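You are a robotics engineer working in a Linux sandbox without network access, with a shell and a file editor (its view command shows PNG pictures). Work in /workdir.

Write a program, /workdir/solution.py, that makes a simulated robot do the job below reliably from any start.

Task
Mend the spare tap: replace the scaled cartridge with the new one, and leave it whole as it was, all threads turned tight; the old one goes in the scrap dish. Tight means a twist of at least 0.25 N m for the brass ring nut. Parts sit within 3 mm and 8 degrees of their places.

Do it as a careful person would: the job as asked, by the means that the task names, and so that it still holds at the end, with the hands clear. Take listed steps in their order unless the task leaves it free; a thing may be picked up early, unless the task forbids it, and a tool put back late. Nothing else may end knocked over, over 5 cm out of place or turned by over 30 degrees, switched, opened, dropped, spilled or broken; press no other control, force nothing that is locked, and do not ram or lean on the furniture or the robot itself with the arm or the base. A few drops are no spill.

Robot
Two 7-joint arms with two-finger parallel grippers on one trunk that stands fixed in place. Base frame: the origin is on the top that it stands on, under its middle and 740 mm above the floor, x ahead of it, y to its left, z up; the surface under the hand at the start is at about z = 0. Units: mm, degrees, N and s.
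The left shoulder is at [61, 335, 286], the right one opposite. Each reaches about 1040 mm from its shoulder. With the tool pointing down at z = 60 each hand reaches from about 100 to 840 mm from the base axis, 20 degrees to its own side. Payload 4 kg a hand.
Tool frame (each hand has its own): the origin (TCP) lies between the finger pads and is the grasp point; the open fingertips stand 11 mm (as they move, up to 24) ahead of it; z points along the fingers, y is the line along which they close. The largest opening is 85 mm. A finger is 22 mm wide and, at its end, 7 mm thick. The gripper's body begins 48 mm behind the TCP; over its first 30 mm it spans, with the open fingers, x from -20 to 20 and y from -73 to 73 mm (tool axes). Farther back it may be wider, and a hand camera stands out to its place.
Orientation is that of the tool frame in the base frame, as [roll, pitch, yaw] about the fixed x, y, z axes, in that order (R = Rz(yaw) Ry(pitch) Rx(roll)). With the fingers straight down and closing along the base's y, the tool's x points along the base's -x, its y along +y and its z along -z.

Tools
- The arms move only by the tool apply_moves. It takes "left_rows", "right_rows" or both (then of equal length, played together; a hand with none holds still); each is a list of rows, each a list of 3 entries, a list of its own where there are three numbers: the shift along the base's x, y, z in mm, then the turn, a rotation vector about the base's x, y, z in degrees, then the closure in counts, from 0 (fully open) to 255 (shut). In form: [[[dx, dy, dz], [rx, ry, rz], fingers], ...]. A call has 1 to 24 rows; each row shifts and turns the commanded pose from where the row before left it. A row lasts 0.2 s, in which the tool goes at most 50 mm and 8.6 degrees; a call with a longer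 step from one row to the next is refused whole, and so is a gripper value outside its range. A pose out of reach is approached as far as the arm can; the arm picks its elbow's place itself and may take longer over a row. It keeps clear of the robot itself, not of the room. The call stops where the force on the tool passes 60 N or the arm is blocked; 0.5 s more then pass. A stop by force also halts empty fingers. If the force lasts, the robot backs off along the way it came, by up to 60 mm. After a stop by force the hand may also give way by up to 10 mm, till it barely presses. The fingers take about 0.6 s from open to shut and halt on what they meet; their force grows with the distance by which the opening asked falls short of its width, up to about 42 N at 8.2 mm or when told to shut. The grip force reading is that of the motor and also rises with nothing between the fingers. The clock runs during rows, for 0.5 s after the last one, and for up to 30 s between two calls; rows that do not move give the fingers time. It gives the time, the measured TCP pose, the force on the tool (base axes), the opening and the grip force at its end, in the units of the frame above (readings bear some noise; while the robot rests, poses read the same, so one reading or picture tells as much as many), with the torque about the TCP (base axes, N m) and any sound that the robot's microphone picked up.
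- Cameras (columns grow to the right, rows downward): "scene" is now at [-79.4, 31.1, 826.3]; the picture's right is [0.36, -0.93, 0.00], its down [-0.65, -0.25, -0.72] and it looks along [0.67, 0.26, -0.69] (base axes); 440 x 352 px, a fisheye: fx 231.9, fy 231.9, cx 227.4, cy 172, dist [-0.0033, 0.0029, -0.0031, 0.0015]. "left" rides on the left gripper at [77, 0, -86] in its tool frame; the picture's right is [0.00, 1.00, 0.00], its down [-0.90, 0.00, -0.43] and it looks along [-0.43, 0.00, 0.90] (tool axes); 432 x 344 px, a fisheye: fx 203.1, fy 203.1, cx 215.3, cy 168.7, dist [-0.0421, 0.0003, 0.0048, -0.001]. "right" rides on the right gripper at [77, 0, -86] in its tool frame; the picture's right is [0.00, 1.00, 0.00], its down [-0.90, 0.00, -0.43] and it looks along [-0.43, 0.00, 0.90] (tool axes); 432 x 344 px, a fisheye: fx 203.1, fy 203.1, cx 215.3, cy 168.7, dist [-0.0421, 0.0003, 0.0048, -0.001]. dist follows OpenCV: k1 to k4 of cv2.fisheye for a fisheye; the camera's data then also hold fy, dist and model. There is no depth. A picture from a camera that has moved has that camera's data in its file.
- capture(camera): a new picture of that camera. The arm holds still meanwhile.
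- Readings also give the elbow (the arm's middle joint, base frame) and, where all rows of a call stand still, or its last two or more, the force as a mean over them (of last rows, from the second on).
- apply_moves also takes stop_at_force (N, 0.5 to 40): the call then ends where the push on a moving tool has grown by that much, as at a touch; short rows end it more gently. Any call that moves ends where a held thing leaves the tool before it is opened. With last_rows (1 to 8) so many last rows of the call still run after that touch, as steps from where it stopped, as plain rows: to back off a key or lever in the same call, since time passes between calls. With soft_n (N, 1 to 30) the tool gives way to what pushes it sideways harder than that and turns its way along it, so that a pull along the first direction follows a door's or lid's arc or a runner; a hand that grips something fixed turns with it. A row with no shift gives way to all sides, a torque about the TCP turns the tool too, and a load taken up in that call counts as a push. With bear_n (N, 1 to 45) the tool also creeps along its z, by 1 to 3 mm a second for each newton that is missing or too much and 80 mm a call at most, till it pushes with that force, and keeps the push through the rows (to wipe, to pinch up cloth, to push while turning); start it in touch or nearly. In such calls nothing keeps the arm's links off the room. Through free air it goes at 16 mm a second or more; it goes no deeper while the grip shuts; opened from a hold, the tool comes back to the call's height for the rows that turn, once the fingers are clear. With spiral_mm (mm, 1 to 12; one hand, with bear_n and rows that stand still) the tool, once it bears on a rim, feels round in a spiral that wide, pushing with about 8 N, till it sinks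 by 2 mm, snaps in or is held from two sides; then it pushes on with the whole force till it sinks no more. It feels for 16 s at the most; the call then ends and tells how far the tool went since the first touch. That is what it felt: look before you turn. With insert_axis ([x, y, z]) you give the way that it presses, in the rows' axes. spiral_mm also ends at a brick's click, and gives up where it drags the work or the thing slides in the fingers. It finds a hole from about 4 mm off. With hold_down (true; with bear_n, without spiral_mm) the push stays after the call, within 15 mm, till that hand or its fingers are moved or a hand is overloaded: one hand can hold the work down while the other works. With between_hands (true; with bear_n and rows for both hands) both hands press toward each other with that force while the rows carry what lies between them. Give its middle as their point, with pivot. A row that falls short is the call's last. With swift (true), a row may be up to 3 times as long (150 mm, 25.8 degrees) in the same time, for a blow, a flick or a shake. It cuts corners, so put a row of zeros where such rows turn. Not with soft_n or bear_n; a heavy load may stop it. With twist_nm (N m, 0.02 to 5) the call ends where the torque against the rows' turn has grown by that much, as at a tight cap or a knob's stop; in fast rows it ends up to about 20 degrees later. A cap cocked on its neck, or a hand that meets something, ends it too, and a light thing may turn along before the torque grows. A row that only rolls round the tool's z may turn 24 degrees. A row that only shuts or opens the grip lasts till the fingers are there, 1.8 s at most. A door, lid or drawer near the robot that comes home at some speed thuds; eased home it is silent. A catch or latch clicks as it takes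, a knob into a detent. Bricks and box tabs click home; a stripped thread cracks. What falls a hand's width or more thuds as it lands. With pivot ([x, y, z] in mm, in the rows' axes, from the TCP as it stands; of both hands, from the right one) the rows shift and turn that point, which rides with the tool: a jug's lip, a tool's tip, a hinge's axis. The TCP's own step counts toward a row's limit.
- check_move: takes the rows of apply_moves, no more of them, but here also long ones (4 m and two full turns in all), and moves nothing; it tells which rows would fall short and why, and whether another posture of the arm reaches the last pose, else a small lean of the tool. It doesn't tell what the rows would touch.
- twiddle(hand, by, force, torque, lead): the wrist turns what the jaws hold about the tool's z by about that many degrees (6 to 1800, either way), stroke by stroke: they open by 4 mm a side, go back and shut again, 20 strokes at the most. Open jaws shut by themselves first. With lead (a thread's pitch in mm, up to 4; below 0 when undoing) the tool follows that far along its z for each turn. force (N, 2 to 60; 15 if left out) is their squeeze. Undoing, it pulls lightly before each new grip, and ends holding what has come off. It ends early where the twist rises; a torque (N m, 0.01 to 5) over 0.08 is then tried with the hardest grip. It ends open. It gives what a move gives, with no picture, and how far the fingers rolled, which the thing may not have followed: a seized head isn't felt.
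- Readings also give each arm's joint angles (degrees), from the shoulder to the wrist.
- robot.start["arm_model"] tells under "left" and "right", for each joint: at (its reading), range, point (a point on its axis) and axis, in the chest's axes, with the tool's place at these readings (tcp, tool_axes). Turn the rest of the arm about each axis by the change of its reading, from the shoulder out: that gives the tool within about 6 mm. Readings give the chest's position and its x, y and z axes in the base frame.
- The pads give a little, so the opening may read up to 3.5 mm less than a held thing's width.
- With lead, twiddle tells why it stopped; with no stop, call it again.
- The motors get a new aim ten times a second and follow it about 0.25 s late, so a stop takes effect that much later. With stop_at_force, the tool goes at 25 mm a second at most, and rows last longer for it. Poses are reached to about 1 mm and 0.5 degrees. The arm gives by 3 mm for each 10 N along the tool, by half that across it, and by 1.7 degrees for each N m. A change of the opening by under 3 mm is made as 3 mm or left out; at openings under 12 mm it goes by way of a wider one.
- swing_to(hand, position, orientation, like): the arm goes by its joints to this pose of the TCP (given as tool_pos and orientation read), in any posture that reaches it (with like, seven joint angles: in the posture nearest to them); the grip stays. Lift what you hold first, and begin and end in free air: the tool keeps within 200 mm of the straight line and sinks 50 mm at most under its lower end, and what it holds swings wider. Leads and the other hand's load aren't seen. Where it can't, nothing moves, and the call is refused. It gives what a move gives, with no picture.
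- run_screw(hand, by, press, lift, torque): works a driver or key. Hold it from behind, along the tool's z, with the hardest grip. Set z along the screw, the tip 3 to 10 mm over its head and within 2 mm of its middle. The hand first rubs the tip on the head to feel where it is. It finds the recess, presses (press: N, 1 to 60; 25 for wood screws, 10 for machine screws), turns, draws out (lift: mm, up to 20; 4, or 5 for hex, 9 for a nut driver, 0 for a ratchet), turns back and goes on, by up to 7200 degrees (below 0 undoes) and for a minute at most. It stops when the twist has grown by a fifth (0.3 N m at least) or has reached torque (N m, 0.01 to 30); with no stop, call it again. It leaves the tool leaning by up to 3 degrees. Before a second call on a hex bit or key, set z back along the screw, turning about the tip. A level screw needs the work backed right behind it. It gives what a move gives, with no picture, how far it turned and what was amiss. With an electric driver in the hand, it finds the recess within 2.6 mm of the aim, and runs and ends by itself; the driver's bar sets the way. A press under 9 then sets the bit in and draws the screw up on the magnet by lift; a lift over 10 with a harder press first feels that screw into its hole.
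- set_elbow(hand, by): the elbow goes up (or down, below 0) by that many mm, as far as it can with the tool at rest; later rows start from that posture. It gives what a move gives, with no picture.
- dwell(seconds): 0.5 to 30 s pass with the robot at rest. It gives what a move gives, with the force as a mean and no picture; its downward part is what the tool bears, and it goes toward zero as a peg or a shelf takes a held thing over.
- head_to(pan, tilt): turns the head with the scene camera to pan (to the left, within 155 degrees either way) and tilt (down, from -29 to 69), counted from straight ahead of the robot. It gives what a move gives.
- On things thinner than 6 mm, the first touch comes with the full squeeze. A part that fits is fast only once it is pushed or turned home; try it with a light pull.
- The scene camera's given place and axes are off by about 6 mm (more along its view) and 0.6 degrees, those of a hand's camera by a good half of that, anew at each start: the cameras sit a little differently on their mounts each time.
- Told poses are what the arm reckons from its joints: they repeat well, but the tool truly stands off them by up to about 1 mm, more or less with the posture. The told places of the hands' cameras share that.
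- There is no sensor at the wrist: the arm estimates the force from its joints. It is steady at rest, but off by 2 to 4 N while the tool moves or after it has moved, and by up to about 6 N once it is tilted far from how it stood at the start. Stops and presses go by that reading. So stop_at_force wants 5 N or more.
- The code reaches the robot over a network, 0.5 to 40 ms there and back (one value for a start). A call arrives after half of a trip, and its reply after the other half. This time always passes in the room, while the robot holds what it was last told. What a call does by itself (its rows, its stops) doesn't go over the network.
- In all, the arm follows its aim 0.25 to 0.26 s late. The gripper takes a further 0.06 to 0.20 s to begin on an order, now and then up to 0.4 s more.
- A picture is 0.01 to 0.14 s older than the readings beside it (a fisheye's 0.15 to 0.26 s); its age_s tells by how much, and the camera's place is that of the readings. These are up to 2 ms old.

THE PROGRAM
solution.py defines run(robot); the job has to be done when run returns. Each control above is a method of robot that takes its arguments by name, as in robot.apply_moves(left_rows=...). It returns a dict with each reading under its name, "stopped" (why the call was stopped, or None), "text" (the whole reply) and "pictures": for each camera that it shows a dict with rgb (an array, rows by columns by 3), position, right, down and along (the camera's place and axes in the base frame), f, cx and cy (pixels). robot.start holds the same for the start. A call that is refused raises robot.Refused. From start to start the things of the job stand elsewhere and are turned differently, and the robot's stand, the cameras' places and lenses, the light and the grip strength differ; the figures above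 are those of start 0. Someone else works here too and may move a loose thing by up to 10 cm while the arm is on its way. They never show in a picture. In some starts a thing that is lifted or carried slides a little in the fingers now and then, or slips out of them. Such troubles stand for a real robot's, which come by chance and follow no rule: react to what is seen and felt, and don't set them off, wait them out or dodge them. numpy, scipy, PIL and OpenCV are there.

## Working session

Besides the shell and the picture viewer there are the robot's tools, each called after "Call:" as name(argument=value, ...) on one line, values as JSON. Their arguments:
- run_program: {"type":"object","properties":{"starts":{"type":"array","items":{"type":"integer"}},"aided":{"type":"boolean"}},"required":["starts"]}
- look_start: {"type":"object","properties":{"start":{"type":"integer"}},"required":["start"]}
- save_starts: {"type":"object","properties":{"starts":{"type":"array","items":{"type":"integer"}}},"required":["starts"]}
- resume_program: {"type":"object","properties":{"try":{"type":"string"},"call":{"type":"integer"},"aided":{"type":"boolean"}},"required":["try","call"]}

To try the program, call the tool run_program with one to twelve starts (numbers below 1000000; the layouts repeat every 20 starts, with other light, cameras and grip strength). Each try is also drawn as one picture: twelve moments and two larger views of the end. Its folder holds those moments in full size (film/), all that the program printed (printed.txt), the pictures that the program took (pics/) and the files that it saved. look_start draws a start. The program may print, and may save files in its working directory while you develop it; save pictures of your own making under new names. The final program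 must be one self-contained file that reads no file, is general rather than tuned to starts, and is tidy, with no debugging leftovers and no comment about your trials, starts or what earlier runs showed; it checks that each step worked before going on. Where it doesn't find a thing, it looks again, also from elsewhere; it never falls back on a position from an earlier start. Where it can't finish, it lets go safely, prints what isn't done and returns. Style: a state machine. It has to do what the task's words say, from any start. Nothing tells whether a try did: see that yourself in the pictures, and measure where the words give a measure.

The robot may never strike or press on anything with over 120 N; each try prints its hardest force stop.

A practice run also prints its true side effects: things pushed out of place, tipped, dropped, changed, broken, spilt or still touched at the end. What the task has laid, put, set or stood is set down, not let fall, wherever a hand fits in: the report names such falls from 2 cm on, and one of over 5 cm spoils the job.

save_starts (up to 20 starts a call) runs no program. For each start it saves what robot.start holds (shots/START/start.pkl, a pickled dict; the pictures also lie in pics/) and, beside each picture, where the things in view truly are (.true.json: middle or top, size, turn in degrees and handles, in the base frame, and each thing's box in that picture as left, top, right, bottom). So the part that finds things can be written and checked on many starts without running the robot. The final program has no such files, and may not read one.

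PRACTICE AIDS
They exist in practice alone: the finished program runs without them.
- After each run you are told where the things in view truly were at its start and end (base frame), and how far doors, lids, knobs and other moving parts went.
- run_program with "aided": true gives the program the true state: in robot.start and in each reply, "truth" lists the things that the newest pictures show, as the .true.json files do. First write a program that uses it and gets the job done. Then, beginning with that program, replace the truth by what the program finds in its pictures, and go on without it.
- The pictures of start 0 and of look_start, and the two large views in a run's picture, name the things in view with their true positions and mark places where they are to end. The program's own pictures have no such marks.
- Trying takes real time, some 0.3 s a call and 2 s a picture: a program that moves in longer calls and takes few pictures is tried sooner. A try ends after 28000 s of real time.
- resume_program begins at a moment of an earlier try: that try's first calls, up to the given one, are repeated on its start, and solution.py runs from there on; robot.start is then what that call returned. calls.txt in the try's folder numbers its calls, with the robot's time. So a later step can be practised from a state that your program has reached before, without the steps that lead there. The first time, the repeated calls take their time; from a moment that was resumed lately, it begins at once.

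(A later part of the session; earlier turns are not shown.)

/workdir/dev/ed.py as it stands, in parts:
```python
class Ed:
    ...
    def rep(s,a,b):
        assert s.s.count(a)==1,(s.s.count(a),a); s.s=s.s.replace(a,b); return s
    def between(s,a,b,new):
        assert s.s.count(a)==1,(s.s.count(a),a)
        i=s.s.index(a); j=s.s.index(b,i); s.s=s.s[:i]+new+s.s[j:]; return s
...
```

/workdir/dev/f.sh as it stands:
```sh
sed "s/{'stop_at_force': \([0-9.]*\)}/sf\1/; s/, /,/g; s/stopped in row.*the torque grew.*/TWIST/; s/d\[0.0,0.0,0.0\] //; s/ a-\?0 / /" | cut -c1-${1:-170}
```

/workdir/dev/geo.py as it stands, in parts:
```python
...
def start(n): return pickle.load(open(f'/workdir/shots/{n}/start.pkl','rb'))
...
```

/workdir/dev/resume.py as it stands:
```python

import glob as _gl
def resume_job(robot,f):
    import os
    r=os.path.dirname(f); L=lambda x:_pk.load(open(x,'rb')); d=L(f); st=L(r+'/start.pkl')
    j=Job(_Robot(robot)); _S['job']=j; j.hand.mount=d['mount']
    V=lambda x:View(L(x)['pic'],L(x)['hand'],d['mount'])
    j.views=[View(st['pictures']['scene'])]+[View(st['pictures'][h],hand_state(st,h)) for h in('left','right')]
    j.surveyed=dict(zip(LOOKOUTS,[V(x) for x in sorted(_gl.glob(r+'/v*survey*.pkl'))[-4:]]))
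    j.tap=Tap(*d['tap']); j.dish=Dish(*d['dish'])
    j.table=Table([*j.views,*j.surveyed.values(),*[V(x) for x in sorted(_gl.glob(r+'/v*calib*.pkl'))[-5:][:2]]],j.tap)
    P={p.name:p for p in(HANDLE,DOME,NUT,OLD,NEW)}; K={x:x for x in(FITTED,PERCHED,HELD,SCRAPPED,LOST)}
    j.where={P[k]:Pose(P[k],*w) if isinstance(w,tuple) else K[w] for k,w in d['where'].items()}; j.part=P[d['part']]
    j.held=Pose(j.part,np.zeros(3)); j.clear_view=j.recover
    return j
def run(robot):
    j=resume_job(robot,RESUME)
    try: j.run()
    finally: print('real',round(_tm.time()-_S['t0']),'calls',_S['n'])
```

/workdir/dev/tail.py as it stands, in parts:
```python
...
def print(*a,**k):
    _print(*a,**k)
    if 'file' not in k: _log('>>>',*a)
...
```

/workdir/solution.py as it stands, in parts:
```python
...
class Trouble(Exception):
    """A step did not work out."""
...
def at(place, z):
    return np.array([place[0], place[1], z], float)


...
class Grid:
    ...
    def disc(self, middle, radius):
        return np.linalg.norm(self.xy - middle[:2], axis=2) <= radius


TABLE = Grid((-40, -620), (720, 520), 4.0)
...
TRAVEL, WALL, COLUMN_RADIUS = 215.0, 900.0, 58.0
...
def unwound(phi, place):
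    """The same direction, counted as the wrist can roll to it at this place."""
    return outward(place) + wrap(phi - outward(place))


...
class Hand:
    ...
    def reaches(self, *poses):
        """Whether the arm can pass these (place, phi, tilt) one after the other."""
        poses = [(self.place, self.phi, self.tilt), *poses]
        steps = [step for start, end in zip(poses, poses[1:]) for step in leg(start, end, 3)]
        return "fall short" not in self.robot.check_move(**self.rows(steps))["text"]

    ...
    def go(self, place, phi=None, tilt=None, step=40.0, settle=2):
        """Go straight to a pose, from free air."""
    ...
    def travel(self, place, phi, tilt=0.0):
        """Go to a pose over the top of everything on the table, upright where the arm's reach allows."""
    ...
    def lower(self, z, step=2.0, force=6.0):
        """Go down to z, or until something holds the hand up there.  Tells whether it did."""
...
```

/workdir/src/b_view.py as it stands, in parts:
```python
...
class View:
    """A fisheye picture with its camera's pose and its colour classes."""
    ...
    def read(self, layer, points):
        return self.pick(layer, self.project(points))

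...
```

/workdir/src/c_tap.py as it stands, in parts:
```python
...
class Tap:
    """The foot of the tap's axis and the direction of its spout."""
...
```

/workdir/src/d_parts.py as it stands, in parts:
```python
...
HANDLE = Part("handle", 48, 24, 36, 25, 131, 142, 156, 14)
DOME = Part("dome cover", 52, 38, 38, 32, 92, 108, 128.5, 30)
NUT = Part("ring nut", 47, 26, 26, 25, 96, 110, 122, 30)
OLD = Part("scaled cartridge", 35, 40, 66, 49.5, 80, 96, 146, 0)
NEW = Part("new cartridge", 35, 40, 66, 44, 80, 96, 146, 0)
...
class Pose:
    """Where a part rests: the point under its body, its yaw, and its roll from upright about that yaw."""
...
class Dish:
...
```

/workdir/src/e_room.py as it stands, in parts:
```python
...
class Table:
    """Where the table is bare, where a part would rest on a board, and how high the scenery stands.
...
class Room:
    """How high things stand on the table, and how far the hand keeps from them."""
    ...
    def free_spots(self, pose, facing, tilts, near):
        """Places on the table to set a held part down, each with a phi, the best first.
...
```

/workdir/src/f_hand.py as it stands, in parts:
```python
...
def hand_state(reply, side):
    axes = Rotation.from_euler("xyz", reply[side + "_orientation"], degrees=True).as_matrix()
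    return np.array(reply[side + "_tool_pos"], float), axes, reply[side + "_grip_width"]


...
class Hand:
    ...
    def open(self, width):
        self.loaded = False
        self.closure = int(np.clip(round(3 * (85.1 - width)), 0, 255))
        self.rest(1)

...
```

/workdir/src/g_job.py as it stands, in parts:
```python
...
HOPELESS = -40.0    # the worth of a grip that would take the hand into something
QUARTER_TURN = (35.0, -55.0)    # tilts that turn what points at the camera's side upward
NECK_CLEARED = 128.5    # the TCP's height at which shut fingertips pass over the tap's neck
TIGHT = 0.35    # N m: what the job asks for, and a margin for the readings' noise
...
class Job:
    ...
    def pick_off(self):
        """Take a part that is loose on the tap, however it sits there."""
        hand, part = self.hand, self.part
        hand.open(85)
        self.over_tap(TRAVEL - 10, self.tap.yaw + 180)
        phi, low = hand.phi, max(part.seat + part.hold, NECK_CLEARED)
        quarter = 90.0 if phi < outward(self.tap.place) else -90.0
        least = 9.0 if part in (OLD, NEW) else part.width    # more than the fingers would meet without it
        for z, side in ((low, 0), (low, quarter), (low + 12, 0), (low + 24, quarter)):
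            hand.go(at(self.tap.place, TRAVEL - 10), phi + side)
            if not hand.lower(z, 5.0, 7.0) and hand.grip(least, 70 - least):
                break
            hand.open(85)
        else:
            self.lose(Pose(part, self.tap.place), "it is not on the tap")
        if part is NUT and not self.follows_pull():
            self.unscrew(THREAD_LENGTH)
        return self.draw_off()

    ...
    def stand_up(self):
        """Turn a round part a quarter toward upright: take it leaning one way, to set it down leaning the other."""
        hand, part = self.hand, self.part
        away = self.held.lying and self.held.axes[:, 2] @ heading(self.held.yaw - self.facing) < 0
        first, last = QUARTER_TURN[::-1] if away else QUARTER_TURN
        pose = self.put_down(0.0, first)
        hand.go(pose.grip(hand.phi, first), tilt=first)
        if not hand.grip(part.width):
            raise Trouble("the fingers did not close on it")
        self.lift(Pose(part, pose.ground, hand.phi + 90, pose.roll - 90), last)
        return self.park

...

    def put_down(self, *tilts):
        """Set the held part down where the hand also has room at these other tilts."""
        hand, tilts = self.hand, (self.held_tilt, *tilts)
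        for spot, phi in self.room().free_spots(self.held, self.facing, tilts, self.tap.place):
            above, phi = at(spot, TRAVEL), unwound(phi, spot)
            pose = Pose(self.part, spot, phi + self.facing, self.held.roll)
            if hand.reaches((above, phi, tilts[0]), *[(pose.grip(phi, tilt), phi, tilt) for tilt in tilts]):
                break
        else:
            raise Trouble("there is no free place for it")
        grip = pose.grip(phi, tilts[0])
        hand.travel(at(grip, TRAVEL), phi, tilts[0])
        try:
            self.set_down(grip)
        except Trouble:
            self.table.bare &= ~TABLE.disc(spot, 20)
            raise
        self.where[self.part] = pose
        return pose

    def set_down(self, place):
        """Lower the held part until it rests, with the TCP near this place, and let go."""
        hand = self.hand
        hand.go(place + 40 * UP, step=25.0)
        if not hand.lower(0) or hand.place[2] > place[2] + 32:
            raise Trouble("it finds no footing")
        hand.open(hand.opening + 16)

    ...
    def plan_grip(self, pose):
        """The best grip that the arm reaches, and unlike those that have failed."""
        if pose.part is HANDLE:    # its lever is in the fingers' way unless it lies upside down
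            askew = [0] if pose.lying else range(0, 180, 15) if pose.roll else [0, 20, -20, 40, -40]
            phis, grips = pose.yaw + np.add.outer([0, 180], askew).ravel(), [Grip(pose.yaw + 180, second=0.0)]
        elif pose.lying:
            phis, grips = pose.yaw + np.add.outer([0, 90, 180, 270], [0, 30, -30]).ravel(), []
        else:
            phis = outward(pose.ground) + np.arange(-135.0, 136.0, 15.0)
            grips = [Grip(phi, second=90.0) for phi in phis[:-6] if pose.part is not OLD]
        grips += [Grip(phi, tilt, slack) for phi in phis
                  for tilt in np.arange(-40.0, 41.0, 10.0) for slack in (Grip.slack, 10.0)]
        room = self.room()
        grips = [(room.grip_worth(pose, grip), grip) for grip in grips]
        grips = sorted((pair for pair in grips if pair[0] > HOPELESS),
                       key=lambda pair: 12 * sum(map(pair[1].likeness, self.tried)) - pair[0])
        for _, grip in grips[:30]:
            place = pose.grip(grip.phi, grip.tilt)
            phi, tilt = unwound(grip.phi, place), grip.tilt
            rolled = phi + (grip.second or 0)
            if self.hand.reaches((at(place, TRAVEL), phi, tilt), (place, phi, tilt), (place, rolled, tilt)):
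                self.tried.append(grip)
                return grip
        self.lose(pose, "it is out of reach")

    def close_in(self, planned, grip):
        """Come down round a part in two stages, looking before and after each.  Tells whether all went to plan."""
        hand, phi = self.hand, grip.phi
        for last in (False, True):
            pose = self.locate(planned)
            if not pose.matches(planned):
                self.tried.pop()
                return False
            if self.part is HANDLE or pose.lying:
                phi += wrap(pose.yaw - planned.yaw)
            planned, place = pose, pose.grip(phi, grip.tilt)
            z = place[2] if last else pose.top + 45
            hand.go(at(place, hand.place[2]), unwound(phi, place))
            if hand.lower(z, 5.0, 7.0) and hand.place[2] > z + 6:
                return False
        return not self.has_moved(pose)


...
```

Call:
resume_program(try="037_start403", call=276, aided=true)

```text
start 403: the program ran to its end; ended at 665 s after 145 calls; force stops 0; side effects: none; picture: runs/041_start403/film.png
truly, at the start (base frame, mm): spare mixer tap middle [212.0, 24.0, 52.0], turned -42.0 degrees; new cartridge middle [256.0, 199.0, 41.0], turned 129.0 degrees; chrome dome cover middle [186.0, 47.0, 111.0], turned -42.0 degrees; mixer handle middle [212.0, 25.0, 149.0], turned -42.0 degrees; scrap dish top [313.0, -220.0, 4.0], turned -94.0 degrees; spare tap leaflet middle [523.0, -42.0, 133.0], turned -87.0 degrees; scrap dish middle [313.0, -220.0, 13.0], turned -94.0 degrees; cartridge board middle [305.0, 250.0, 4.0], turned -84.0 degrees
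truly, at the end (base frame, mm): spare mixer tap middle [212.0, 24.0, 52.0], turned -41.0 degrees; new cartridge middle [186.0, 48.0, 113.0], turned 93.0 degrees; brass ring nut middle [77.0, 159.0, 23.0], turned -75.0 degrees; chrome dome cover middle [319.0, 124.0, 19.0], turned -90.0 degrees; scaled cartridge middle [316.0, -220.0, 37.0], turned -149.0 degrees; scrap dish top [313.0, -220.0, 4.0], turned -94.0 degrees; mill crank middle [-65.0, 175.0, 13.0], turned -178.0 degrees; cartridge board middle [305.0, 250.0, 4.0], turned -83.0 degrees; coarse filter middle [-65.0, -105.0, 30.0], turned -96.0 degrees
fetch (ring nut): the fingers did not close on it
stand_up (ring nut): the part slipped out of the fingers
park (ring nut): there is no free place for it
park (ring nut): there is no free place for it
park (ring nut): there is no free place for it
park (ring nut): there is no free place for it
park (ring nut): there is no free place for it
park (ring nut): there is no free place for it
park (ring nut): there is no free place for it
park (ring nut): there is no free place for it
park (ring nut): there is no free place for it
Not done: the handle is on the table.
Not done: the dome cover is on the table.
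Not done: the ring nut is in the hand.
real 293 calls 145
```

```bash
cd /workdir && sed -n '17,200p' runs/041_start403/log.txt | grep -v "search:\|TRUE" | bash dev/f.sh 150 | head -120
```

```text
13   CHECK right hand would fall short: row 2,3 (row 2: joint 6 at its end (1 is at the shoulder); short by 62.0 mm and 45.0 degrees; another posture 
14   CHECK right hand would fall short: row 2,3,4 (row 2: joint 6 at its end (1 is at the shoulder); short by 75.0 mm and 54.0 degrees; another postur
15   CHECK right hand would fall short: row 2,3 (row 2: joint 6 at its end (1 is at the shoulder); short by 62.0 mm and 45.0 degrees; another posture 
16   CHECK right hand would fall short: row 2,3,4 (row 2: joint 6 at its end (1 is at the shoulder); short by 75.0 mm and 54.0 degrees; another postur
17   CHECK right hand would fall short: row 4,5,6,7,8,9 (row 4: the arm would meet the other arm; short by 50.0 mm and 0.0 degrees; no clear posture r
18   CHECK right hand would fall short: row 2 (row 2: joint 6 at its end (1 is at the shoulder); short by 60.0 mm and 51.0 degrees; another posture of
19   CHECK right hand would fall short: row 2,3 (row 2: joint 6 at its end (1 is at the shoulder); short by 80.0 mm and 69.0 degrees; another posture 
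   GRIP 350 20.0 30.0 None  worth -22.3 tried 1
21 464 fetch:ring g0  p [329.8,190.1,330.1] F [0.8,-0.2,-1.9] Tz 0.05 w 85.0 j [54,42,-24,100]  
22   CHECK right hand would fall short: row 3 (row 3: the arm would meet the other arm; short by 37.0 mm and 26.0 degrees; no clear posture reaches th
23 468 fetch:ring d[-132.0,85.2,-78.3] a-123 g0  p [197.1,274.2,251.9] F [-0.5,0.2,0.1] Tz -0.07 w 85.0 j [73,64,-7,-30]  
24 471 fetch:ring d[-62.1,40.1,-36.8] a-58 g0  p [135.1,315.1,215.8] F [-0.4,-0.3,-0.4] Tz 0.1 w 85.0 j [70,54,-12,-87]  
   FOUND ring nut [([132.6,319.8,0.0],100,90,0.71),([132.5,319.2,0.0],100,90,0.7)] 0.4s
26 473 fetch:ring d[2.6,2.8,0.0] a-10 g0  p [137.9,317.3,215.5] F [-0.1,-1.2,-0.1] Tz -0.02 w 85.0 j [70,51,-10,-94]  
27 474 fetch:ring d[0.0,0.0,-118.6] g0 sf7.0 p [137.8,317.3,215.3] F [-0.1,-1.2,-0.2] Tz -0.01 w 85.0 j [70,51,-10,-94]  ['right hand out of reach,app
28 474 fetch:ring d[0.0,0.0,-4.9] g0 sf7.0 p [137.8,317.3,215.4] F [-0.1,-1.2,-0.2] Tz -0.01 w 85.0 j [70,51,-10,-94]  ['right hand out of reach,appro
   FOUND ring nut [([132.6,319.2,0.0],102,90,0.7),([133.8,319.0,0.0],108,90,0.7)] 0.4s
30 476 fetch:ring d[0.0,0.2,0.0] a2 g0  p [137.5,318.1,214.8] F [0.2,0.0,0.1] Tz 0.16 w 84.6 j [70,52,-11,-93]  
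31 477 fetch:ring d[0.0,0.0,-117.6] g0 sf7.0 p [137.7,318.1,214.0] F [-0.4,-0.3,0.1] Tz 0.17 w 84.6 j [70,52,-11,-93]  ['right hand out of reach,appro
32 477 fetch:ring d[0.0,0.0,-58.8] g0 sf7.0 p [137.7,318.0,213.7] F [-0.5,-0.4,0.1] Tz 0.16 w 84.6 j [70,52,-11,-93]  ['right hand out of reach,approa
   FOUND ring nut [([132.6,319.0,0.0],102,90,0.7),([132.0,319.2,0.0],101,90,0.7)] 0.4s
34 480 fetch:ring d[0.0,0.0,-10.8] g0 sf6.0 p [137.7,318.0,213.8] F [-0.5,-0.3,0.1] Tz 0.16 w 84.6 j [70,52,-11,-93]  
35 481 fetch:ring d[0.0,0.0,10.8] g0  p [137.6,318.0,225.2] F [-0.8,-1.2,-1.5] Tz -0.03 w 85.0 j [70,52,-11,-93]  
36 482 fetch:ring g255  p [137.5,318.0,224.8] F [-0.7,-1.2,-1.5] Tz -0.05 w 0.0 j [70,52,-11,-93]  
>>> fetch (ring nut): the fingers did not close on it
37 483 recover:ring g207  p [137.5,318.0,224.8] F [-0.7,-1.3,-1.6] Tz -0.05 w 16.0 j [70,52,-11,-93]  
   FOUND ring nut [([133.6,319.6,0.0],106,90,0.49),([133.6,319.7,0.0],109,90,0.49),([278.0,204.2,8.0],6,90,0.32)] 0.8s
   FOUND ring nut [([131.9,317.0,0.0],101,90,0.52),([131.9,316.2,0.0],101,90,0.51),([171.0,-515.9,8.0],110,90,0.25)] 0.8s
   FOUND ring nut [([135.6,315.0,0.0],111,90,0.55),([135.6,314.8,0.0],110,90,0.55)] 0.4s
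   FOUND ring nut [] 0.0s
   GRIP 351 30.0 10.0 None  worth -6.6 tried 2
50 507 fetch:ring g39  p [330.4,-229.4,349.3] F [-0.5,0.7,-1.1] Tz 0.04 w 72.5 j [26,-3,5,100]  
51   CHECK right hand would fall short: row 3 (row 3: the arm would meet the other arm; short by 54.0 mm and 11.0 degrees; no clear posture reaches th
52 508 fetch:ring d[-32.5,90.7,-22.4] a-22 g39  p [298.0,-138.6,327.7] F [0.1,-2.3,-1.2] Tz 0.1 w 72.5 j [36,2,-8,55]  
53 510 fetch:ring d[-43.3,121.0,-29.8] a-29 g39  p [254.9,-18.2,297.0] F [0.6,0.6,-1.7] Tz 0.07 w 72.5 j [60,18,1,10]  
54 511 fetch:ring d[-54.1,151.2,-37.3] a-36 g39  p [200.9,132.9,260.1] F [1.7,-0.5,-0.4] Tz -0.06 w 72.5 j [69,39,6,-29]  
55 513 fetch:ring d[-64.9,181.5,-44.8] a-43 g39  p [136.2,313.9,214.4] F [1.1,0.7,-1.4] Tz 0.12 w 72.5 j [72,56,7,-74]  
   FOUND ring nut [([132.2,320.3,0.0],102,90,0.7),([131.9,320.6,0.0],101,90,0.7)] 0.4s
57 515 fetch:ring d[3.6,4.0,0.0] a-8 g39  p [140.3,317.7,215.1] F [0.1,-1.4,0.3] Tz 0.08 w 72.5 j [72,52,8,-79]  
58 520 fetch:ring d[0.0,0.0,-118.2] g39 sf7.0 p [140.2,318.4,96.9] F [0.5,-0.6,-0.1] Tz 0.23 w 72.5 j [72,59,8,-70]  
59 521 fetch:ring d[0.0,0.0,-4.9] g39 sf7.0 p [139.3,318.1,91.9] F [0.5,-0.4,1.7] Tz 0.21 w 72.5 j [72,59,8,-70]  
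   FOUND ring nut [([133.3,319.6,0.0],104,90,0.68),([133.2,319.9,0.0],105,90,0.68),([134.2,320.1,0.0],106,90,0.68)] 0.8s
61 523 fetch:ring d[1.6,-0.7,0.0] a1 g39  p [141.3,317.8,92.3] F [-0.2,0.0,0.5] Tz 0.24 w 72.5 j [72,60,7,-70]  
62 526 fetch:ring d[0.0,0.0,-55.0] g39 sf7.0 p [141.3,317.4,37.2] F [0.3,-1.5,1.1] Tz 0.22 w 72.5 j [72,64,6,-66]  
   FOUND ring nut [([137.1,321.4,0.0],0,0,0.47),([127.3,325.1,0.0],0,0,0.47),([139.9,319.5,0.0],0,0,0.46)] 0.7s
64 528 fetch:ring d[0.0,0.0,-6.0] g39 sf6.0 p [141.4,317.5,30.4] F [1.0,-0.8,0.6] Tz 0.18 w 72.5 j [72,65,6,-66]  
65 529 fetch:ring d[0.0,0.0,6.0] g39  p [141.5,317.6,37.4] F [-0.4,-0.1,-1.7] Tz 0.13 w 72.5 j [72,64,6,-66]  
66 530 fetch:ring g255  p [141.8,317.7,37.5] F [-0.9,-0.4,-1.0] Tz 0.11 w 53.0 j [72,64,6,-66]  
67 532 fetch:ring d[0.0,0.0,177.5] g255  p [141.8,317.5,214.8] F [-0.7,-0.2,-2.6] Tz -0.03 w 53.0 j [72,53,9,-78]  
68   CHECK right hand would fall short: row 1,2,3,4,5,6 (row 1: the arm would meet the robot's body; short by 30.0 mm and 6.0 degrees; another posture
69   CHECK right hand would fall short: row 1,2,3,4,5,6 (row 1: the arm would meet the robot's body; short by 42.0 mm and 10.0 degrees; another postur
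70   CHECK right hand would fall short: row 1,2,3,4,5,6 (row 1: the arm would meet the robot's body; short by 26.0 mm and 2.0 degrees; another posture
71   CHECK right hand would fall short: row 1,2,3,4,5,6 (row 1: the arm would meet the robot's body; short by 38.0 mm and 13.0 degrees; another postur
73   CHECK right hand would fall short: row 2,3 (row 2: the arm would meet the other arm; short by 0.0 mm and 8.0 degrees; no clear posture reaches th
75 535 park:ring d[-18.1,-135.6,0.2] a1 g255  p [123.8,181.7,214.7] F [0.0,1.0,-2.8] Tz 0.15 w 53.0 j [94,33,20,-88]  
76 536 park:ring d[-0.1,0.2,0.3] g255  p [123.7,182.2,214.7] F [0.3,-0.3,-1.9] Tz 0.1 w 53.0 j [72,35,10,-64]  
77 538 park:ring d[-0.0,-0.3,-137.4] g255  p [123.4,182.2,77.4] F [0.2,0.1,-1.2] Tz 0.13 w 53.0 j [69,46,6,-52]  
78 544 park:ring d[0.0,0.0,-47.6] g255 sf6.0 p [123.5,182.0,38.1] F [-0.3,-1.1,0.6] Tz 0.16 w 53.0 j [69,50,6,-48] STOP 
79 545 park:ring d[0.0,0.0,-38.1] g255 sf6.0 p [123.7,181.9,37.7] F [-0.5,-1.6,-0.8] Tz 0.07 w 53.0 j [69,50,6,-48] STOP 
80 546 park:ring g48  p [123.6,181.9,37.7] F [-0.8,-1.3,-0.7] Tz 0.08 w 69.0 j [69,50,6,-48]  
81 548 park:ring d[0.0,0.0,177.3] g48  p [123.5,181.9,215.5] F [-0.2,-1.0,-2.4] Tz -0.03 w 69.0 j [71,35,9,-64]  
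   GRIP 375 0.0 30.0 None  worth 17.8 tried 1
83 549 fetch:ring g24  p [123.6,182.0,215.7] F [-0.3,-1.5,-2.2] Tz -0.1 w 77.2 j [71,35,9,-64]  
85 551 fetch:ring g24  p [124.0,182.1,215.9] F [-2.3,0.0,1.1] Tz 0.13 w 77.2 j [95,33,21,-88]  
86 553 fetch:ring d[-8.0,1.9,-0.9] a30 g24  p [115.3,184.1,214.2] F [0.8,0.2,-0.6] Tz 0.01 w 77.2 j [91,33,13,-63]  
   FOUND ring nut [([113.6,186.8,0.0],104,90,0.91),([113.5,186.5,0.0],104,90,0.91)] 0.4s
88 554 fetch:ring d[-1.7,2.7,0.0] a-1 g24  p [113.8,186.9,214.5] F [0.7,-0.5,-1.3] Tz 0.04 w 77.2 j [92,33,13,-64]  
89 560 fetch:ring d[0.0,0.0,-117.6] g24 sf7.0 p [113.4,186.9,96.8] F [-0.8,-0.2,-1.5] Tz 0.16 w 77.2 j [90,41,11,-62]  
90 560 fetch:ring d[0.0,0.0,-4.9] g24 sf7.0 p [113.6,187.3,92.0] F [-0.6,-0.8,-0.2] Tz 0.32 w 77.2 j [90,42,11,-62]  
   FOUND ring nut [([114.9,187.9,0.0],104,90,0.92),([114.9,188.0,0.0],103,90,0.92),([114.7,187.9,0.0],102,90,0.92)] 0.8s
92 562 fetch:ring d[1.3,0.6,0.0] g24  p [115.3,187.6,91.7] F [0.2,-1.3,-0.9] Tz 0.18 w 77.2 j [90,41,11,-63]  
93 565 fetch:ring d[0.0,0.0,-58.2] g24 sf7.0 p [115.4,187.2,32.5] F [0.1,-0.1,0.3] Tz 0.3 w 77.2 j [90,47,11,-61]  
   FOUND ring nut [([116.6,187.5,0.0],106,90,0.9),([116.5,187.4,0.0],106,90,0.9),([116.8,187.3,0.0],105,90,0.9)] 0.8s
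95 568 fetch:ring d[0.0,0.0,-7.7] g24 sf6.0 p [115.4,187.6,25.3] F [0.9,-0.5,1.5] Tz 0.14 w 77.2 j [90,48,11,-61]  
96 568 fetch:ring d[0.0,0.0,7.7] g24  p [115.2,187.3,32.6] F [0.1,0.8,-1.4] Tz -0.07 w 77.2 j [90,47,11,-61]  
97 570 fetch:ring g255  p [115.2,187.3,32.6] F [0.1,1.0,-0.8] Tz -0.03 w 47.2 j [90,47,11,-61]  
98 572 fetch:ring d[0.0,0.0,182.4] g255  p [114.6,187.1,215.1] F [-0.3,0.2,-2.2] Tz 0.0 w 47.2 j [92,33,13,-64]  
100 575 stand_up:ring d[-34.6,-27.1,-0.1] a1 g255  p [80.7,160.5,215.3] F [0.4,1.3,-0.9] Tz 0.01 w 47.2 j [95,29,12,-67]  
101 577 stand_up:ring d[-0.7,-0.5,-141.8] g255  p [80.2,159.4,74.1] F [-0.4,0.4,-0.7] Tz 0.2 w 46.4 j [94,40,11,-64]  
102 582 stand_up:ring d[0.0,0.0,-46.8] g255 sf6.0 p [79.9,160.2,33.1] F [2.0,0.5,0.2] Tz 0.09 w 46.4 j [94,44,10,-63] STOP 
103 583 stand_up:ring d[0.0,0.0,-33.1] g255 sf6.0 p [79.9,160.1,33.1] F [1.8,0.5,0.0] Tz 0.11 w 46.4 j [94,44,10,-63] STOP 
104 584 stand_up:ring g68  p [79.9,160.1,33.0] F [1.8,0.7,-0.3] Tz 0.11 w 62.8 j [94,44,10,-63]  
105 586 stand_up:ring d[8.9,2.3,3.5] g68  p [89.0,162.8,36.4] F [1.2,0.3,-1.5] Tz 0.01 w 62.8 j [66,58,-7,-42]  
106 588 stand_up:ring g255  p [89.0,162.7,36.3] F [1.1,0.3,-1.4] Tz -0.03 w 46.4 j [66,58,-7,-42]  
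107 589 stand_up:ring d[0.0,0.0,178.7] g255  p [89.1,162.9,130.5] F [0.7,-0.1,-1.2] Tz -0.1 w 0.0 j [66,49,-7,-47] STOP ['stopped in row 5 (right hand
>>> stand_up (ring nut): the part slipped out of the fingers
108 590 recover:ring g207  p [89.1,163.1,130.7] F [0.5,-0.2,-0.8] Tz -0.07 w 16.0 j [66,49,-7,-47]  
109 592 recover:ring d[0.0,0.0,84.3] g207  p [89.5,162.8,215.6] F [1.2,-1.1,-2.8] Tz -0.37 w 16.0 j [65,43,-8,-52]  
   FOUND ring nut [([79.8,157.7,0.0],106,90,0.56),([79.8,158.0,0.0],105,90,0.56),([272.0,198.6,8.0],4,90,0.28)] 0.7s
   GRIP 376 0.0 30.0 None  worth 18.1 tried 1
116 602 fetch:ring g24  p [248.8,-0.7,349.3] F [-1.3,-0.4,-1.2] Tz 0.0 w 77.2 j [42,10,-22,105]  
117 605 fetch:ring d[-112.7,105.6,-89.5] a-102 g24  p [136.6,104.2,259.6] F [0.0,-1.2,-0.1] Tz 0.12 w 77.2 j [71,21,-12,-16]  
118 608 fetch:ring d[-56.3,52.8,-44.8] a-51 g24  p [81.3,156.7,214.9] F [0.4,0.7,-1.3] Tz 0.25 w 77.2 j [88,28,0,-71]  
   FOUND ring nut [([78.2,158.8,0.0],104,90,0.9),([77.9,159.0,0.0],104,90,0.9)] 0.4s
120 609 fetch:ring d[-3.1,2.1,0.0] a-3 g24  p [77.8,158.4,214.8] F [0.3,-0.5,0.4] Tz 0.18 w 77.2 j [88,29,1,-74]  
121 614 fetch:ring d[0.0,0.0,-117.9] g24 sf7.0 p [77.9,158.6,97.1] F [0.1,-1.0,1.1] Tz 0.23 w 77.2 j [88,38,0,-74]  
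122 615 fetch:ring d[0.0,0.0,-4.9] g24 sf7.0 p [77.6,158.9,91.9] F [0.5,-0.4,1.2] Tz 0.27 w 77.2 j [88,38,0,-74]  
   FOUND ring nut [([80.0,159.3,0.0],105,90,0.92),([79.5,159.4,0.0],106,90,0.92),([79.8,159.9,0.0],105,90,0.92)] 0.6s
124 617 fetch:ring d[2.4,0.4,0.0] a1 g24  p [80.1,159.0,92.2] F [-0.2,-0.2,0.4] Tz 0.09 w 77.2 j [88,38,0,-73]  
125 620 fetch:ring d[0.0,0.0,-58.7] g24 sf7.0 p [80.5,159.2,33.8] F [-0.7,0.2,-0.9] Tz 0.26 w 77.2 j [88,44,0,-72]  
   FOUND ring nut [([81.2,159.9,0.0],106,90,0.9),([81.1,159.9,0.0],106,90,0.9),([81.4,159.7,0.0],103,90,0.9)] 0.9s
127 622 fetch:ring d[0.0,0.0,-7.7] g24 sf6.0 p [79.8,159.3,26.2] F [-2.2,-0.4,-0.4] Tz 0.25 w 77.2 j [88,45,0,-72]  
128 623 fetch:ring d[0.0,0.0,7.7] g24  p [79.8,159.1,34.2] F [-0.8,-0.9,-2.7] Tz -0.06 w 77.2 j [88,44,0,-72]  
129 625 fetch:ring g255  p [80.0,158.9,34.1] F [-0.4,-0.5,-2.3] Tz -0.09 w 46.0 j [88,44,0,-72]  
130 627 fetch:ring d[0.0,0.0,180.9] g255  p [80.0,158.2,214.8] F [0.3,0.6,-3.1] Tz 0.04 w 46.0 j [88,29,0,-73]  
132 629 stand_up:ring d[0.0,1.8,0.2] g255  p [79.9,160.9,214.3] F [0.8,-0.5,-2.5] Tz -0.01 w 46.0 j [87,29,0,-72]  
133 631 stand_up:ring d[0.1,-0.9,-140.8] g255  p [80.2,159.5,74.1] F [-0.1,0.5,-1.1] Tz 0.05 w 46.0 j [87,40,0,-73]  
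134 636 stand_up:ring d[0.0,0.0,-46.8] g255 sf6.0 p [80.4,159.6,34.2] F [0.6,-1.6,0.0] Tz 0.31 w 46.0 j [88,44,0,-73] STOP 
135 638 stand_up:ring d[0.0,0.0,-34.2] g255 sf6.0 p [80.4,159.5,34.2] F [0.8,-1.9,0.2] Tz 0.27 w 46.0 j [88,44,0,-73] STOP 
136 639 stand_up:ring g69  p [80.4,159.5,34.2] F [0.8,-1.5,0.0] Tz 0.28 w 62.4 j [88,44,0,-73]  
137 640 stand_up:ring d[8.4,2.8,2.3] g69  p [88.8,162.5,36.3] F [0.7,0.4,-1.3] Tz -0.03 w 62.4 j [60,59,-18,-49]  
138 642 stand_up:ring g255  p [88.8,162.4,36.4] F [0.6,0.3,-1.0] Tz -0.06 w 46.4 j [60,59,-18,-49]  
139 644 stand_up:ring d[0.0,0.0,178.6] g255  p [88.5,162.4,215.0] F [0.8,-0.3,-3.3] Tz -0.12 w 46.4 j [60,45,-20,-57]  
>>> park (ring nut): there is no free place for it
>>> park (ring nut): there is no free place for it
>>> park (ring nut): there is no free place for it
>>> park (ring nut): there is no free place for it
>>> park (ring nut): there is no free place for it
>>> park (ring nut): there is no free place for it
>>> park (ring nut): there is no free place for it
```

```bash
cd /workdir && cat > dev/t60.py <<'E'
import sys,glob,pickle,os,numpy as np,cv2
src=''.join(open(f).read() for f in sorted(glob.glob(os.environ.get('SRC','src')+'/[a-g]_*.py')))
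exec(src)
def load(r):
    L=lambda x:pickle.load(open(x,'rb')); fs=sorted(glob.glob(r+'/v*.pkl')); st=L(r+'/start.pkl')
    d=L([f for f in fs if 'take_off' in f][0])
    V=lambda x:View(L(x)['pic'],L(x)['hand'],d['mount'])
    views=[View(st['pictures']['scene'])]+[View(st['pictures'][h],hand_state(st,h)) for h in('left','right')]
    tap=Tap(*d['tap']); dish=Dish(*d['dish'])
    table=Table([*views,*[V(x) for x in [f for f in fs if 'survey' in f][-4:]],*[V(x) for x in [f for f in fs if 'calib' in f][-5:][:2]]],tap)
    P={p.name:p for p in(HANDLE,DOME,NUT,OLD,NEW)}
    d=L([f for f in fs if 'fetch_ring' in f][-1])
    where={P[k]:Pose(P[k],*w) for k,w in d['where'].items() if isinstance(w,tuple)}
    return table,tap,dish,where
if __name__=='__main__':
    table,tap,dish,where=load('runs/037_start403')
    room=Room(table,tap,dish,[p for k,p in where.items() if k is not NUT])
    h=np.clip(np.sqrt(room.height)*18,0,255).astype(np.uint8)
    im=cv2.applyColorMap(h,cv2.COLORMAP_VIRIDIS)
    for tilt in (-55,-50,-45,-40,35,0):
        S=room.free_spots(Pose(NUT,np.zeros(3)),90,(tilt,),tap.place)
        print(tilt,len(S),[(np.round(s[:2]).tolist(),p) for s,p in S[:3]])
    im=cv2.resize(im[::-1,::-1],None,fx=3.5,fy=3.5,interpolation=cv2.INTER_NEAREST); cv2.imwrite('pics/a.png',im)
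E
rm -f pics/a.png; python3 dev/t60.py
```

```text
-55 0 []
-50 0 []
-45 1 [([176.0, 268.0], np.float64(105.0))]
-40 2 [([152.0, 244.0], np.float64(90.0)), ([176.0, 268.0], np.float64(105.0))]
35 19 [([80.0, 148.0], np.float64(0.0)), ([128.0, 196.0], np.float64(330.0)), ([140.0, 208.0], np.float64(345.0))]
0 30 [([116.0, 196.0], np.float64(330.0)), ([80.0, 184.0], np.float64(315.0)), ([152.0, 208.0], np.float64(345.0))]
```

View /workdir/pics/a.png

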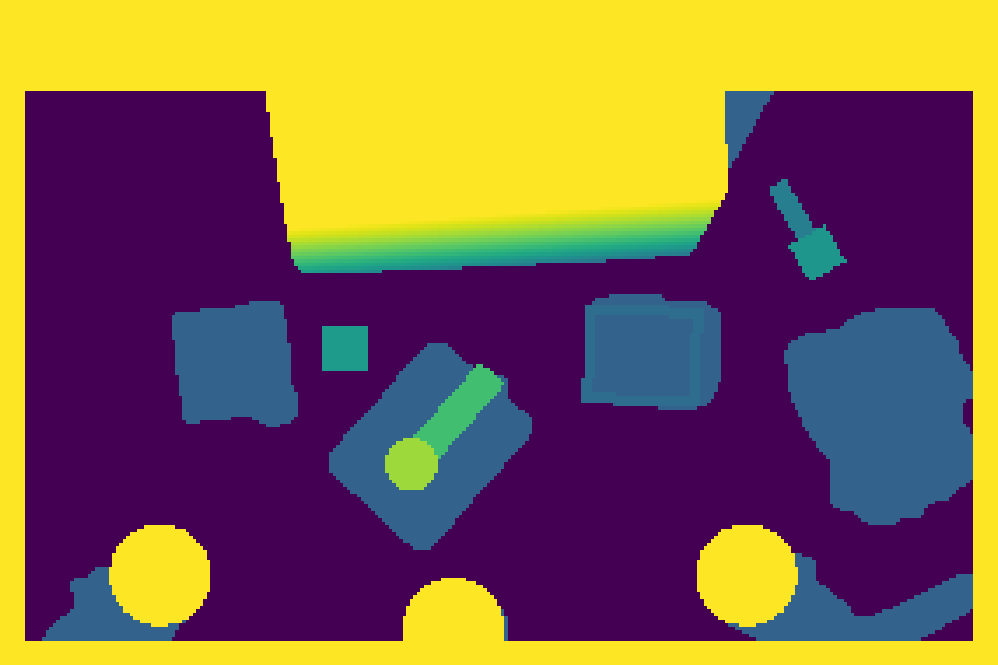

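```bash
cd /workdir && python3 - <<'E'
import sys
sys.path.insert(0,'dev')
from ed import Ed
with Ed('src/g_job.py') as e:
    e.rep('''QUARTER_TURN = (35.0, -55.0)    # tilts that turn what points at the camera's side upward
''','''TILT_BACK, TILT_ON, TILT_MOST = -55.0, 35.0, 40.0    # the last is where the camera comes near the table
''')
    e.rep('''        first, last = QUARTER_TURN[::-1] if away else QUARTER_TURN
        pose = self.put_down(0.0, first)
        hand.go(pose.grip(hand.phi, first), tilt=first)
''','''        pose, tilt = self.put_down(0.0, TILT_BACK if away else TILT_ON)
        hand.go(pose.grip(hand.phi, tilt), tilt=tilt)
''')
    e.rep('''pose.roll - 90), last)''','''pose.roll - 90), tilt + (90 if away else -90))''')
    e.between('''    def put_down(self, *tilts):''','''    def set_down(self, place):''','''    def footing(self, tilts):
        """A pose on the table for the held part, a phi, and the tilts at which the hand has room there.

        On a crowded table these fall short of those asked for, and the part tips the rest of the way.
        """
        room = self.room()
        for less in (0, 10, 20):
            tilts = np.clip(tilts, TILT_BACK + less, TILT_MOST)
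            for spot, phi in room.free_spots(self.held, self.facing, tilts, self.tap.place):
                phi = unwound(phi, spot)
                pose = Pose(self.part, spot, phi + self.facing, self.held.roll)
                grips = [(pose.grip(phi, tilt), phi, tilt) for tilt in tilts]
                if self.hand.reaches((at(spot, TRAVEL), phi, tilts[0]), *grips):
                    return pose, phi, tilts
        raise Trouble("there is no free place for it")

    def put_down(self, *later):
        """Set the held part down where the hand also has room for these later tilts.

        Tells the part's pose and the last tilt that there is room for.
        """
        pose, phi, tilts = self.footing([self.held_tilt, *later])
        grip = pose.grip(phi, tilts[0])
        self.hand.travel(at(grip, TRAVEL), phi, tilts[0])
        try:
            self.set_down(grip)
        except Trouble:
            self.table.bare &= ~TABLE.disc(pose.ground, 20)
            raise
        self.where[self.part] = pose
        return pose, tilts[-1]

''')
    e.rep('''for tilt in np.arange(-40.0, 41.0, 10.0)''','''for tilt in np.arange(-TILT_MOST, TILT_MOST + 1, 10.0)''')
    e.rep('''            if hand.lower(z, 5.0, 7.0) and hand.place[2] > z + 6:
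''','''            hand.lower(z, 5.0, 7.0)
            if hand.place[2] > z + 6:
''')
E
grep -n "def put_down" -A18 src/g_job.py | tail -6; dev/build.sh dev 0 resume.py; echo "RESUME='/workdir/runs/037_start403/v277_search_ring.pkl'" >> solution.py
```

```text
559-        self.where[self.part] = pose
560-        return pose, tilts[-1]
561-
562-    def set_down(self, place):
563-        """Lower the held part until it rests, with the TCP near this place, and let go."""
564-        hand = self.hand
1750 solution.py
```

Call:
resume_program(try="037_start403", call=276, aided=true)

```text
start 403: the program ran to its end; ended at 1181 s after 482 calls; force stops 0; side effects: none; picture: runs/042_start403/film.png
truly, at the start (base frame, mm): spare mixer tap middle [212.0, 24.0, 52.0], turned -42.0 degrees; new cartridge middle [256.0, 199.0, 41.0], turned 129.0 degrees; chrome dome cover middle [186.0, 47.0, 111.0], turned -42.0 degrees; mixer handle middle [212.0, 25.0, 149.0], turned -42.0 degrees; scrap dish top [313.0, -220.0, 4.0], turned -94.0 degrees; spare tap leaflet middle [523.0, -42.0, 133.0], turned -87.0 degrees; scrap dish middle [313.0, -220.0, 13.0], turned -94.0 degrees; cartridge board middle [305.0, 250.0, 4.0], turned -84.0 degrees
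truly, at the end (base frame, mm): spare mixer tap middle [212.0, 24.0, 52.0], turned -41.0 degrees; brass ring nut middle [185.0, 47.0, 109.0], turned 45.0 degrees; chrome dome cover middle [185.0, 47.0, 111.0], turned -100.0 degrees; mixer handle middle [212.0, 25.0, 149.0], turned -41.0 degrees; scaled cartridge middle [316.0, -220.0, 37.0], turned -149.0 degrees; scrap dish top [313.0, -220.0, 4.0], turned -94.0 degrees; cartridge board middle [305.0, 250.0, 4.0], turned -83.0 degrees; coarse filter middle [-65.0, -105.0, 30.0], turned -96.0 degrees; spare tap leaflet middle [529.0, -47.0, 133.0], turned -86.0 degrees; mill crank middle [-65.0, 175.0, 13.0], turned -178.0 degrees; scrap dish middle [313.0, -220.0, 13.0], turned -94.0 degrees
park (ring nut): the part slipped out of the fingers
park (ring nut): the arm was stopped: stopped in row 7 (right hand): the arm was blocked (upper arm on something outside); the commanded pose is now the measured one
fetch (ring nut): the arm cannot reach its aim
The ring nut took a twist of 0.56 N m.
The tap is mended.
real 1055 calls 482
```

```bash
cd /workdir && grep -n "upper arm\|cannot reach" runs/042_start403/log.txt | cut -c1-30; n=$(grep -n "upper arm" runs/042_start403/log.txt | head -1 | cut -d: -f1); sed -n "$((n-14)),$((n+30))p" runs/042_start403/log.txt | grep -v "TRUE\|FOUND" | bash dev/f.sh 210
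```

```text
160:151 644 park:ring d[0.2, -
161:>>> park (ring nut): the a
188:>>> fetch (ring nut): the 
134 621 stand_up:ring d[0.0,0.0,-25.7] g255 sf6.0 p [80.3,148.0,25.7] F [0.1,-1.7,1.9] Tz 0.3 w 47.2 j [79,45,-13,-100] STOP 
135 622 stand_up:ring g66  p [80.3,148.0,25.6] F [0.2,-1.1,1.5] Tz 0.29 w 63.2 j [79,45,-13,-100]  
136 624 stand_up:ring d[8.8,-0.0,0.4] g66  p [89.8,148.1,26.3] F [0.4,-0.1,-1.2] Tz -0.08 w 63.2 j [45,61,-37,-69]  
137 626 stand_up:ring g255  p [89.8,148.1,26.1] F [0.7,-0.1,-0.9] Tz -0.04 w 46.8 j [45,61,-37,-69]  
138 628 stand_up:ring d[0.0,0.0,188.9] g255  p [89.9,148.0,214.8] F [0.5,-0.3,-2.8] Tz -0.14 w 46.8 j [42,44,-43,-76]  
141 630 park:ring g255  p [89.8,148.1,214.8] F [0.6,0.0,-2.8] Tz 0.06 w 46.8 j [68,31,-30,-100]  
143 633 park:ring d[242.2,-253.1,0.2] a90 g255  p [331.3,-105.3,214.5] F [-1.3,-0.8,-3.4] Tz 0.15 w 46.4 j [-2,21,-54,29]  
144 634 park:ring d[0.2,0.1,0.1] g255  p [332.1,-105.4,215.1] F [-2.1,-1.2,-2.8] Tz 0.2 w 46.4 j [-24,18,-66,46]  
145 635 park:ring d[0.2,0.1,0.1] g255  p [331.8,-105.0,215.3] F [-2.3,-0.5,-1.0] Tz 0.1 w 46.4 j [-43,24,-77,60]  
146 636.7 ELBOW [175.0,-452.0,672.1] [131.9,-376.0,698.0] [-0.1  0.   0. ] None []
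147 638 park:ring d[0.2,0.1,0.1] g255  p [331.6,-105.5,215.0] F [-3.9,-1.1,-1.5] Tz -0.15 w 46.4 j [-45,23,-62,108]  
148 639.0 ELBOW [165.0,-449.1,675.7] [152.1,-397.1,691.0] [0.3 0.1 0.6] None []
149 640 park:ring d[0.2,0.1,0.1] g255  p [331.8,-104.9,215.6] F [-3.0,-1.2,-1.3] Tz -0.09 w 46.4 j [-44,30,-51,140]  
150 642.2 ELBOW [202.1,-480.1,652.2] [201.0,-390.9,677.0] [0.1 0.1 0. ] None []
151 644 park:ring d[0.2,-0.1,-143.0] g255  p [331.6,-105.9,84.0] F [-2.8,-0.4,-1.5] Tz -0.09 w 46.4 j [-43,64,-53,174] STOP ['the right upper arm leant on something,up to 61 N','stopped in row 7 (right hand): t
>>> park (ring nut): the arm was stopped: stopped in row 7 (right hand): the arm was blocked (upper arm on something outside); the commanded pose is now the measured one
152 645.2 ELBOW [330.8,-590.1,476.0] [331.0,-588.0,478.9] [-0.1  0.   0.6] None []
153 646 recover:ring d[0.0,0.0,21.8] g255  p [331.4,-105.7,106.6] F [-4.3,-0.9,-2.3] Tz -0.35 w 46.4 j [-42,58,-53,166]  
154 647.1 ELBOW [315.9,-575.1,512.9] [320.9,-533.1,546.0] [ 0.3  0.2 -0.1] None []
155 648 recover:ring d[0.0,0.0,21.8] g255  p [331.7,-105.5,128.5] F [-4.1,-1.0,-2.5] Tz -0.23 w 46.4 j [-37,47,-43,166]  
156 649.4 ELBOW [299.9,-516.9,577.0] [307.0,-427.1,613.0] [ 0.  -0.1 -0.1] None []
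157 651 recover:ring d[0.0,0.0,87.3] g255  p [331.6,-105.6,214.9] F [-3.2,-0.9,-1.5] Tz -0.16 w 46.4 j [-21,22,-19,149]  
160 652 park:ring g255  p [331.6,-105.7,215.3] F [-2.3,-1.4,-2.1] Tz 0.0 w 46.4 j [-7,12,-13,127]  
161 653 park:ring g255  p [331.4,-106.4,215.2] F [-1.5,-0.1,-1.1] Tz 0.03 w 46.4 j [11,8,-6,100]  
162 654 park:ring g255  p [331.6,-106.1,215.6] F [-0.9,1.0,-2.7] Tz 0.06 w 46.4 j [37,9,3,62]  
163 655 park:ring g255  p [331.4,-106.1,215.6] F [0.1,0.3,-3.5] Tz 0.16 w 46.4 j [42,12,3,52]  
165 658 park:ring d[-122.7,196.4,-0.4] a67 g255  p [209.8,90.1,215.3] F [0.3,-1.8,-2.6] Tz 0.24 w 46.4 j [58,25,-18,80]  
166 660 park:ring d[-68.1,109.1,-0.2] a37 g255  p [141.4,198.6,214.5] F [-1.0,-1.1,-2.7] Tz 0.12 w 46.4 j [68,37,-25,102]  
167 661 park:ring d[-0.5,0.5,0.3] g255  p [141.8,199.6,216.6] F [0.7,0.1,-1.1] Tz -0.16 w 46.4 j [53,54,-34,116]  
168 663 park:ring d[-0.3,0.3,0.2] g255  p [140.2,199.6,216.8] F [0.9,0.5,-2.9] Tz -0.04 w 46.4 j [50,68,-38,117]  
169 665 park:ring d[0.4,-0.2,-144.2] g255  p [141.3,199.4,71.8] F [0.7,-0.4,-0.5] Tz 0.04 w 46.4 j [51,78,-35,126]  
170 670 park:ring d[0.0,0.0,-47.9] g255 sf6.0 p [141.4,199.6,34.2] F [0.3,1.3,0.7] Tz 0.36 w 46.4 j [51,82,-34,128] STOP 
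171 671 park:ring d[0.0,0.0,-34.2] g255 sf6.0 p [141.5,199.6,34.2] F [-0.3,0.6,0.8] Tz 0.32 w 46.4 j [51,82,-34,128] STOP 
172 672 park:ring g68  p [141.5,199.6,34.1] F [-0.2,0.8,0.3] Tz 0.33 w 62.8 j [51,82,-34,128]  
173 675 park:ring d[0.0,0.0,180.9] g68  p [140.5,199.9,213.9] F [1.8,-0.2,-0.6] Tz -0.01 w 62.8 j [50,68,-38,117]  
   GRIP 375 0.0 30.0 None  worth 17.0 tried 1
175 676 fetch:ring g24  p [140.7,199.9,214.0] F [1.8,-0.2,-0.6] Tz -0.02 w 76.8 j [50,68,-38,117]  
177 678 fetch:ring g24  p [141.3,200.0,213.9] F [0.8,-0.6,-1.3] Tz -0.04 w 76.8 j [60,43,-30,110]  
178 679 fetch:ring g24  p [140.9,200.5,214.7] F [-0.3,-0.7,-0.8] Tz 0.07 w 76.8 j [68,37,-24,102]  
179 682 fetch:ring d[-12.9,-4.5,0.3] a-180 g24  p [138.0,198.9,214.2] F [0.0,-1.3,-0.6] Tz -0.01 w 76.8 j [74,36,-13,56]  ['right hand out of reach,approached as far as the arm can: row 8 (row 8: the arm would 
180 682 fetch:ring g24  p [138.1,198.8,214.2] F [0.0,-1.3,-0.6] Tz -0.03 w 76.8 j [74,36,-13,56]  
181 683 fetch:ring d[-10.1,-2.8,0.8] a-129 g24  p [138.1,198.9,214.2] F [-0.1,-1.3,-0.6] Tz -0.03 w 76.8 j [74,36,-13,56]  ['right hand out of reach,approached as far as the arm can: row 1 (row 1: the arm would
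>>> fetch (ring nut): the arm cannot reach its aim
182 684 recover:ring g0  p [138.1,198.8,214.2] F [-0.1,-1.4,-0.5] Tz -0.02 w 84.6 j [74,36,-13,56]  
183 686 recover:ring d[0.0,0.0,135.8] g0  p [137.2,198.3,349.8] F [-0.8,0.2,-1.7] Tz 0.07 w 84.6 j [75,32,-14,58]  
```

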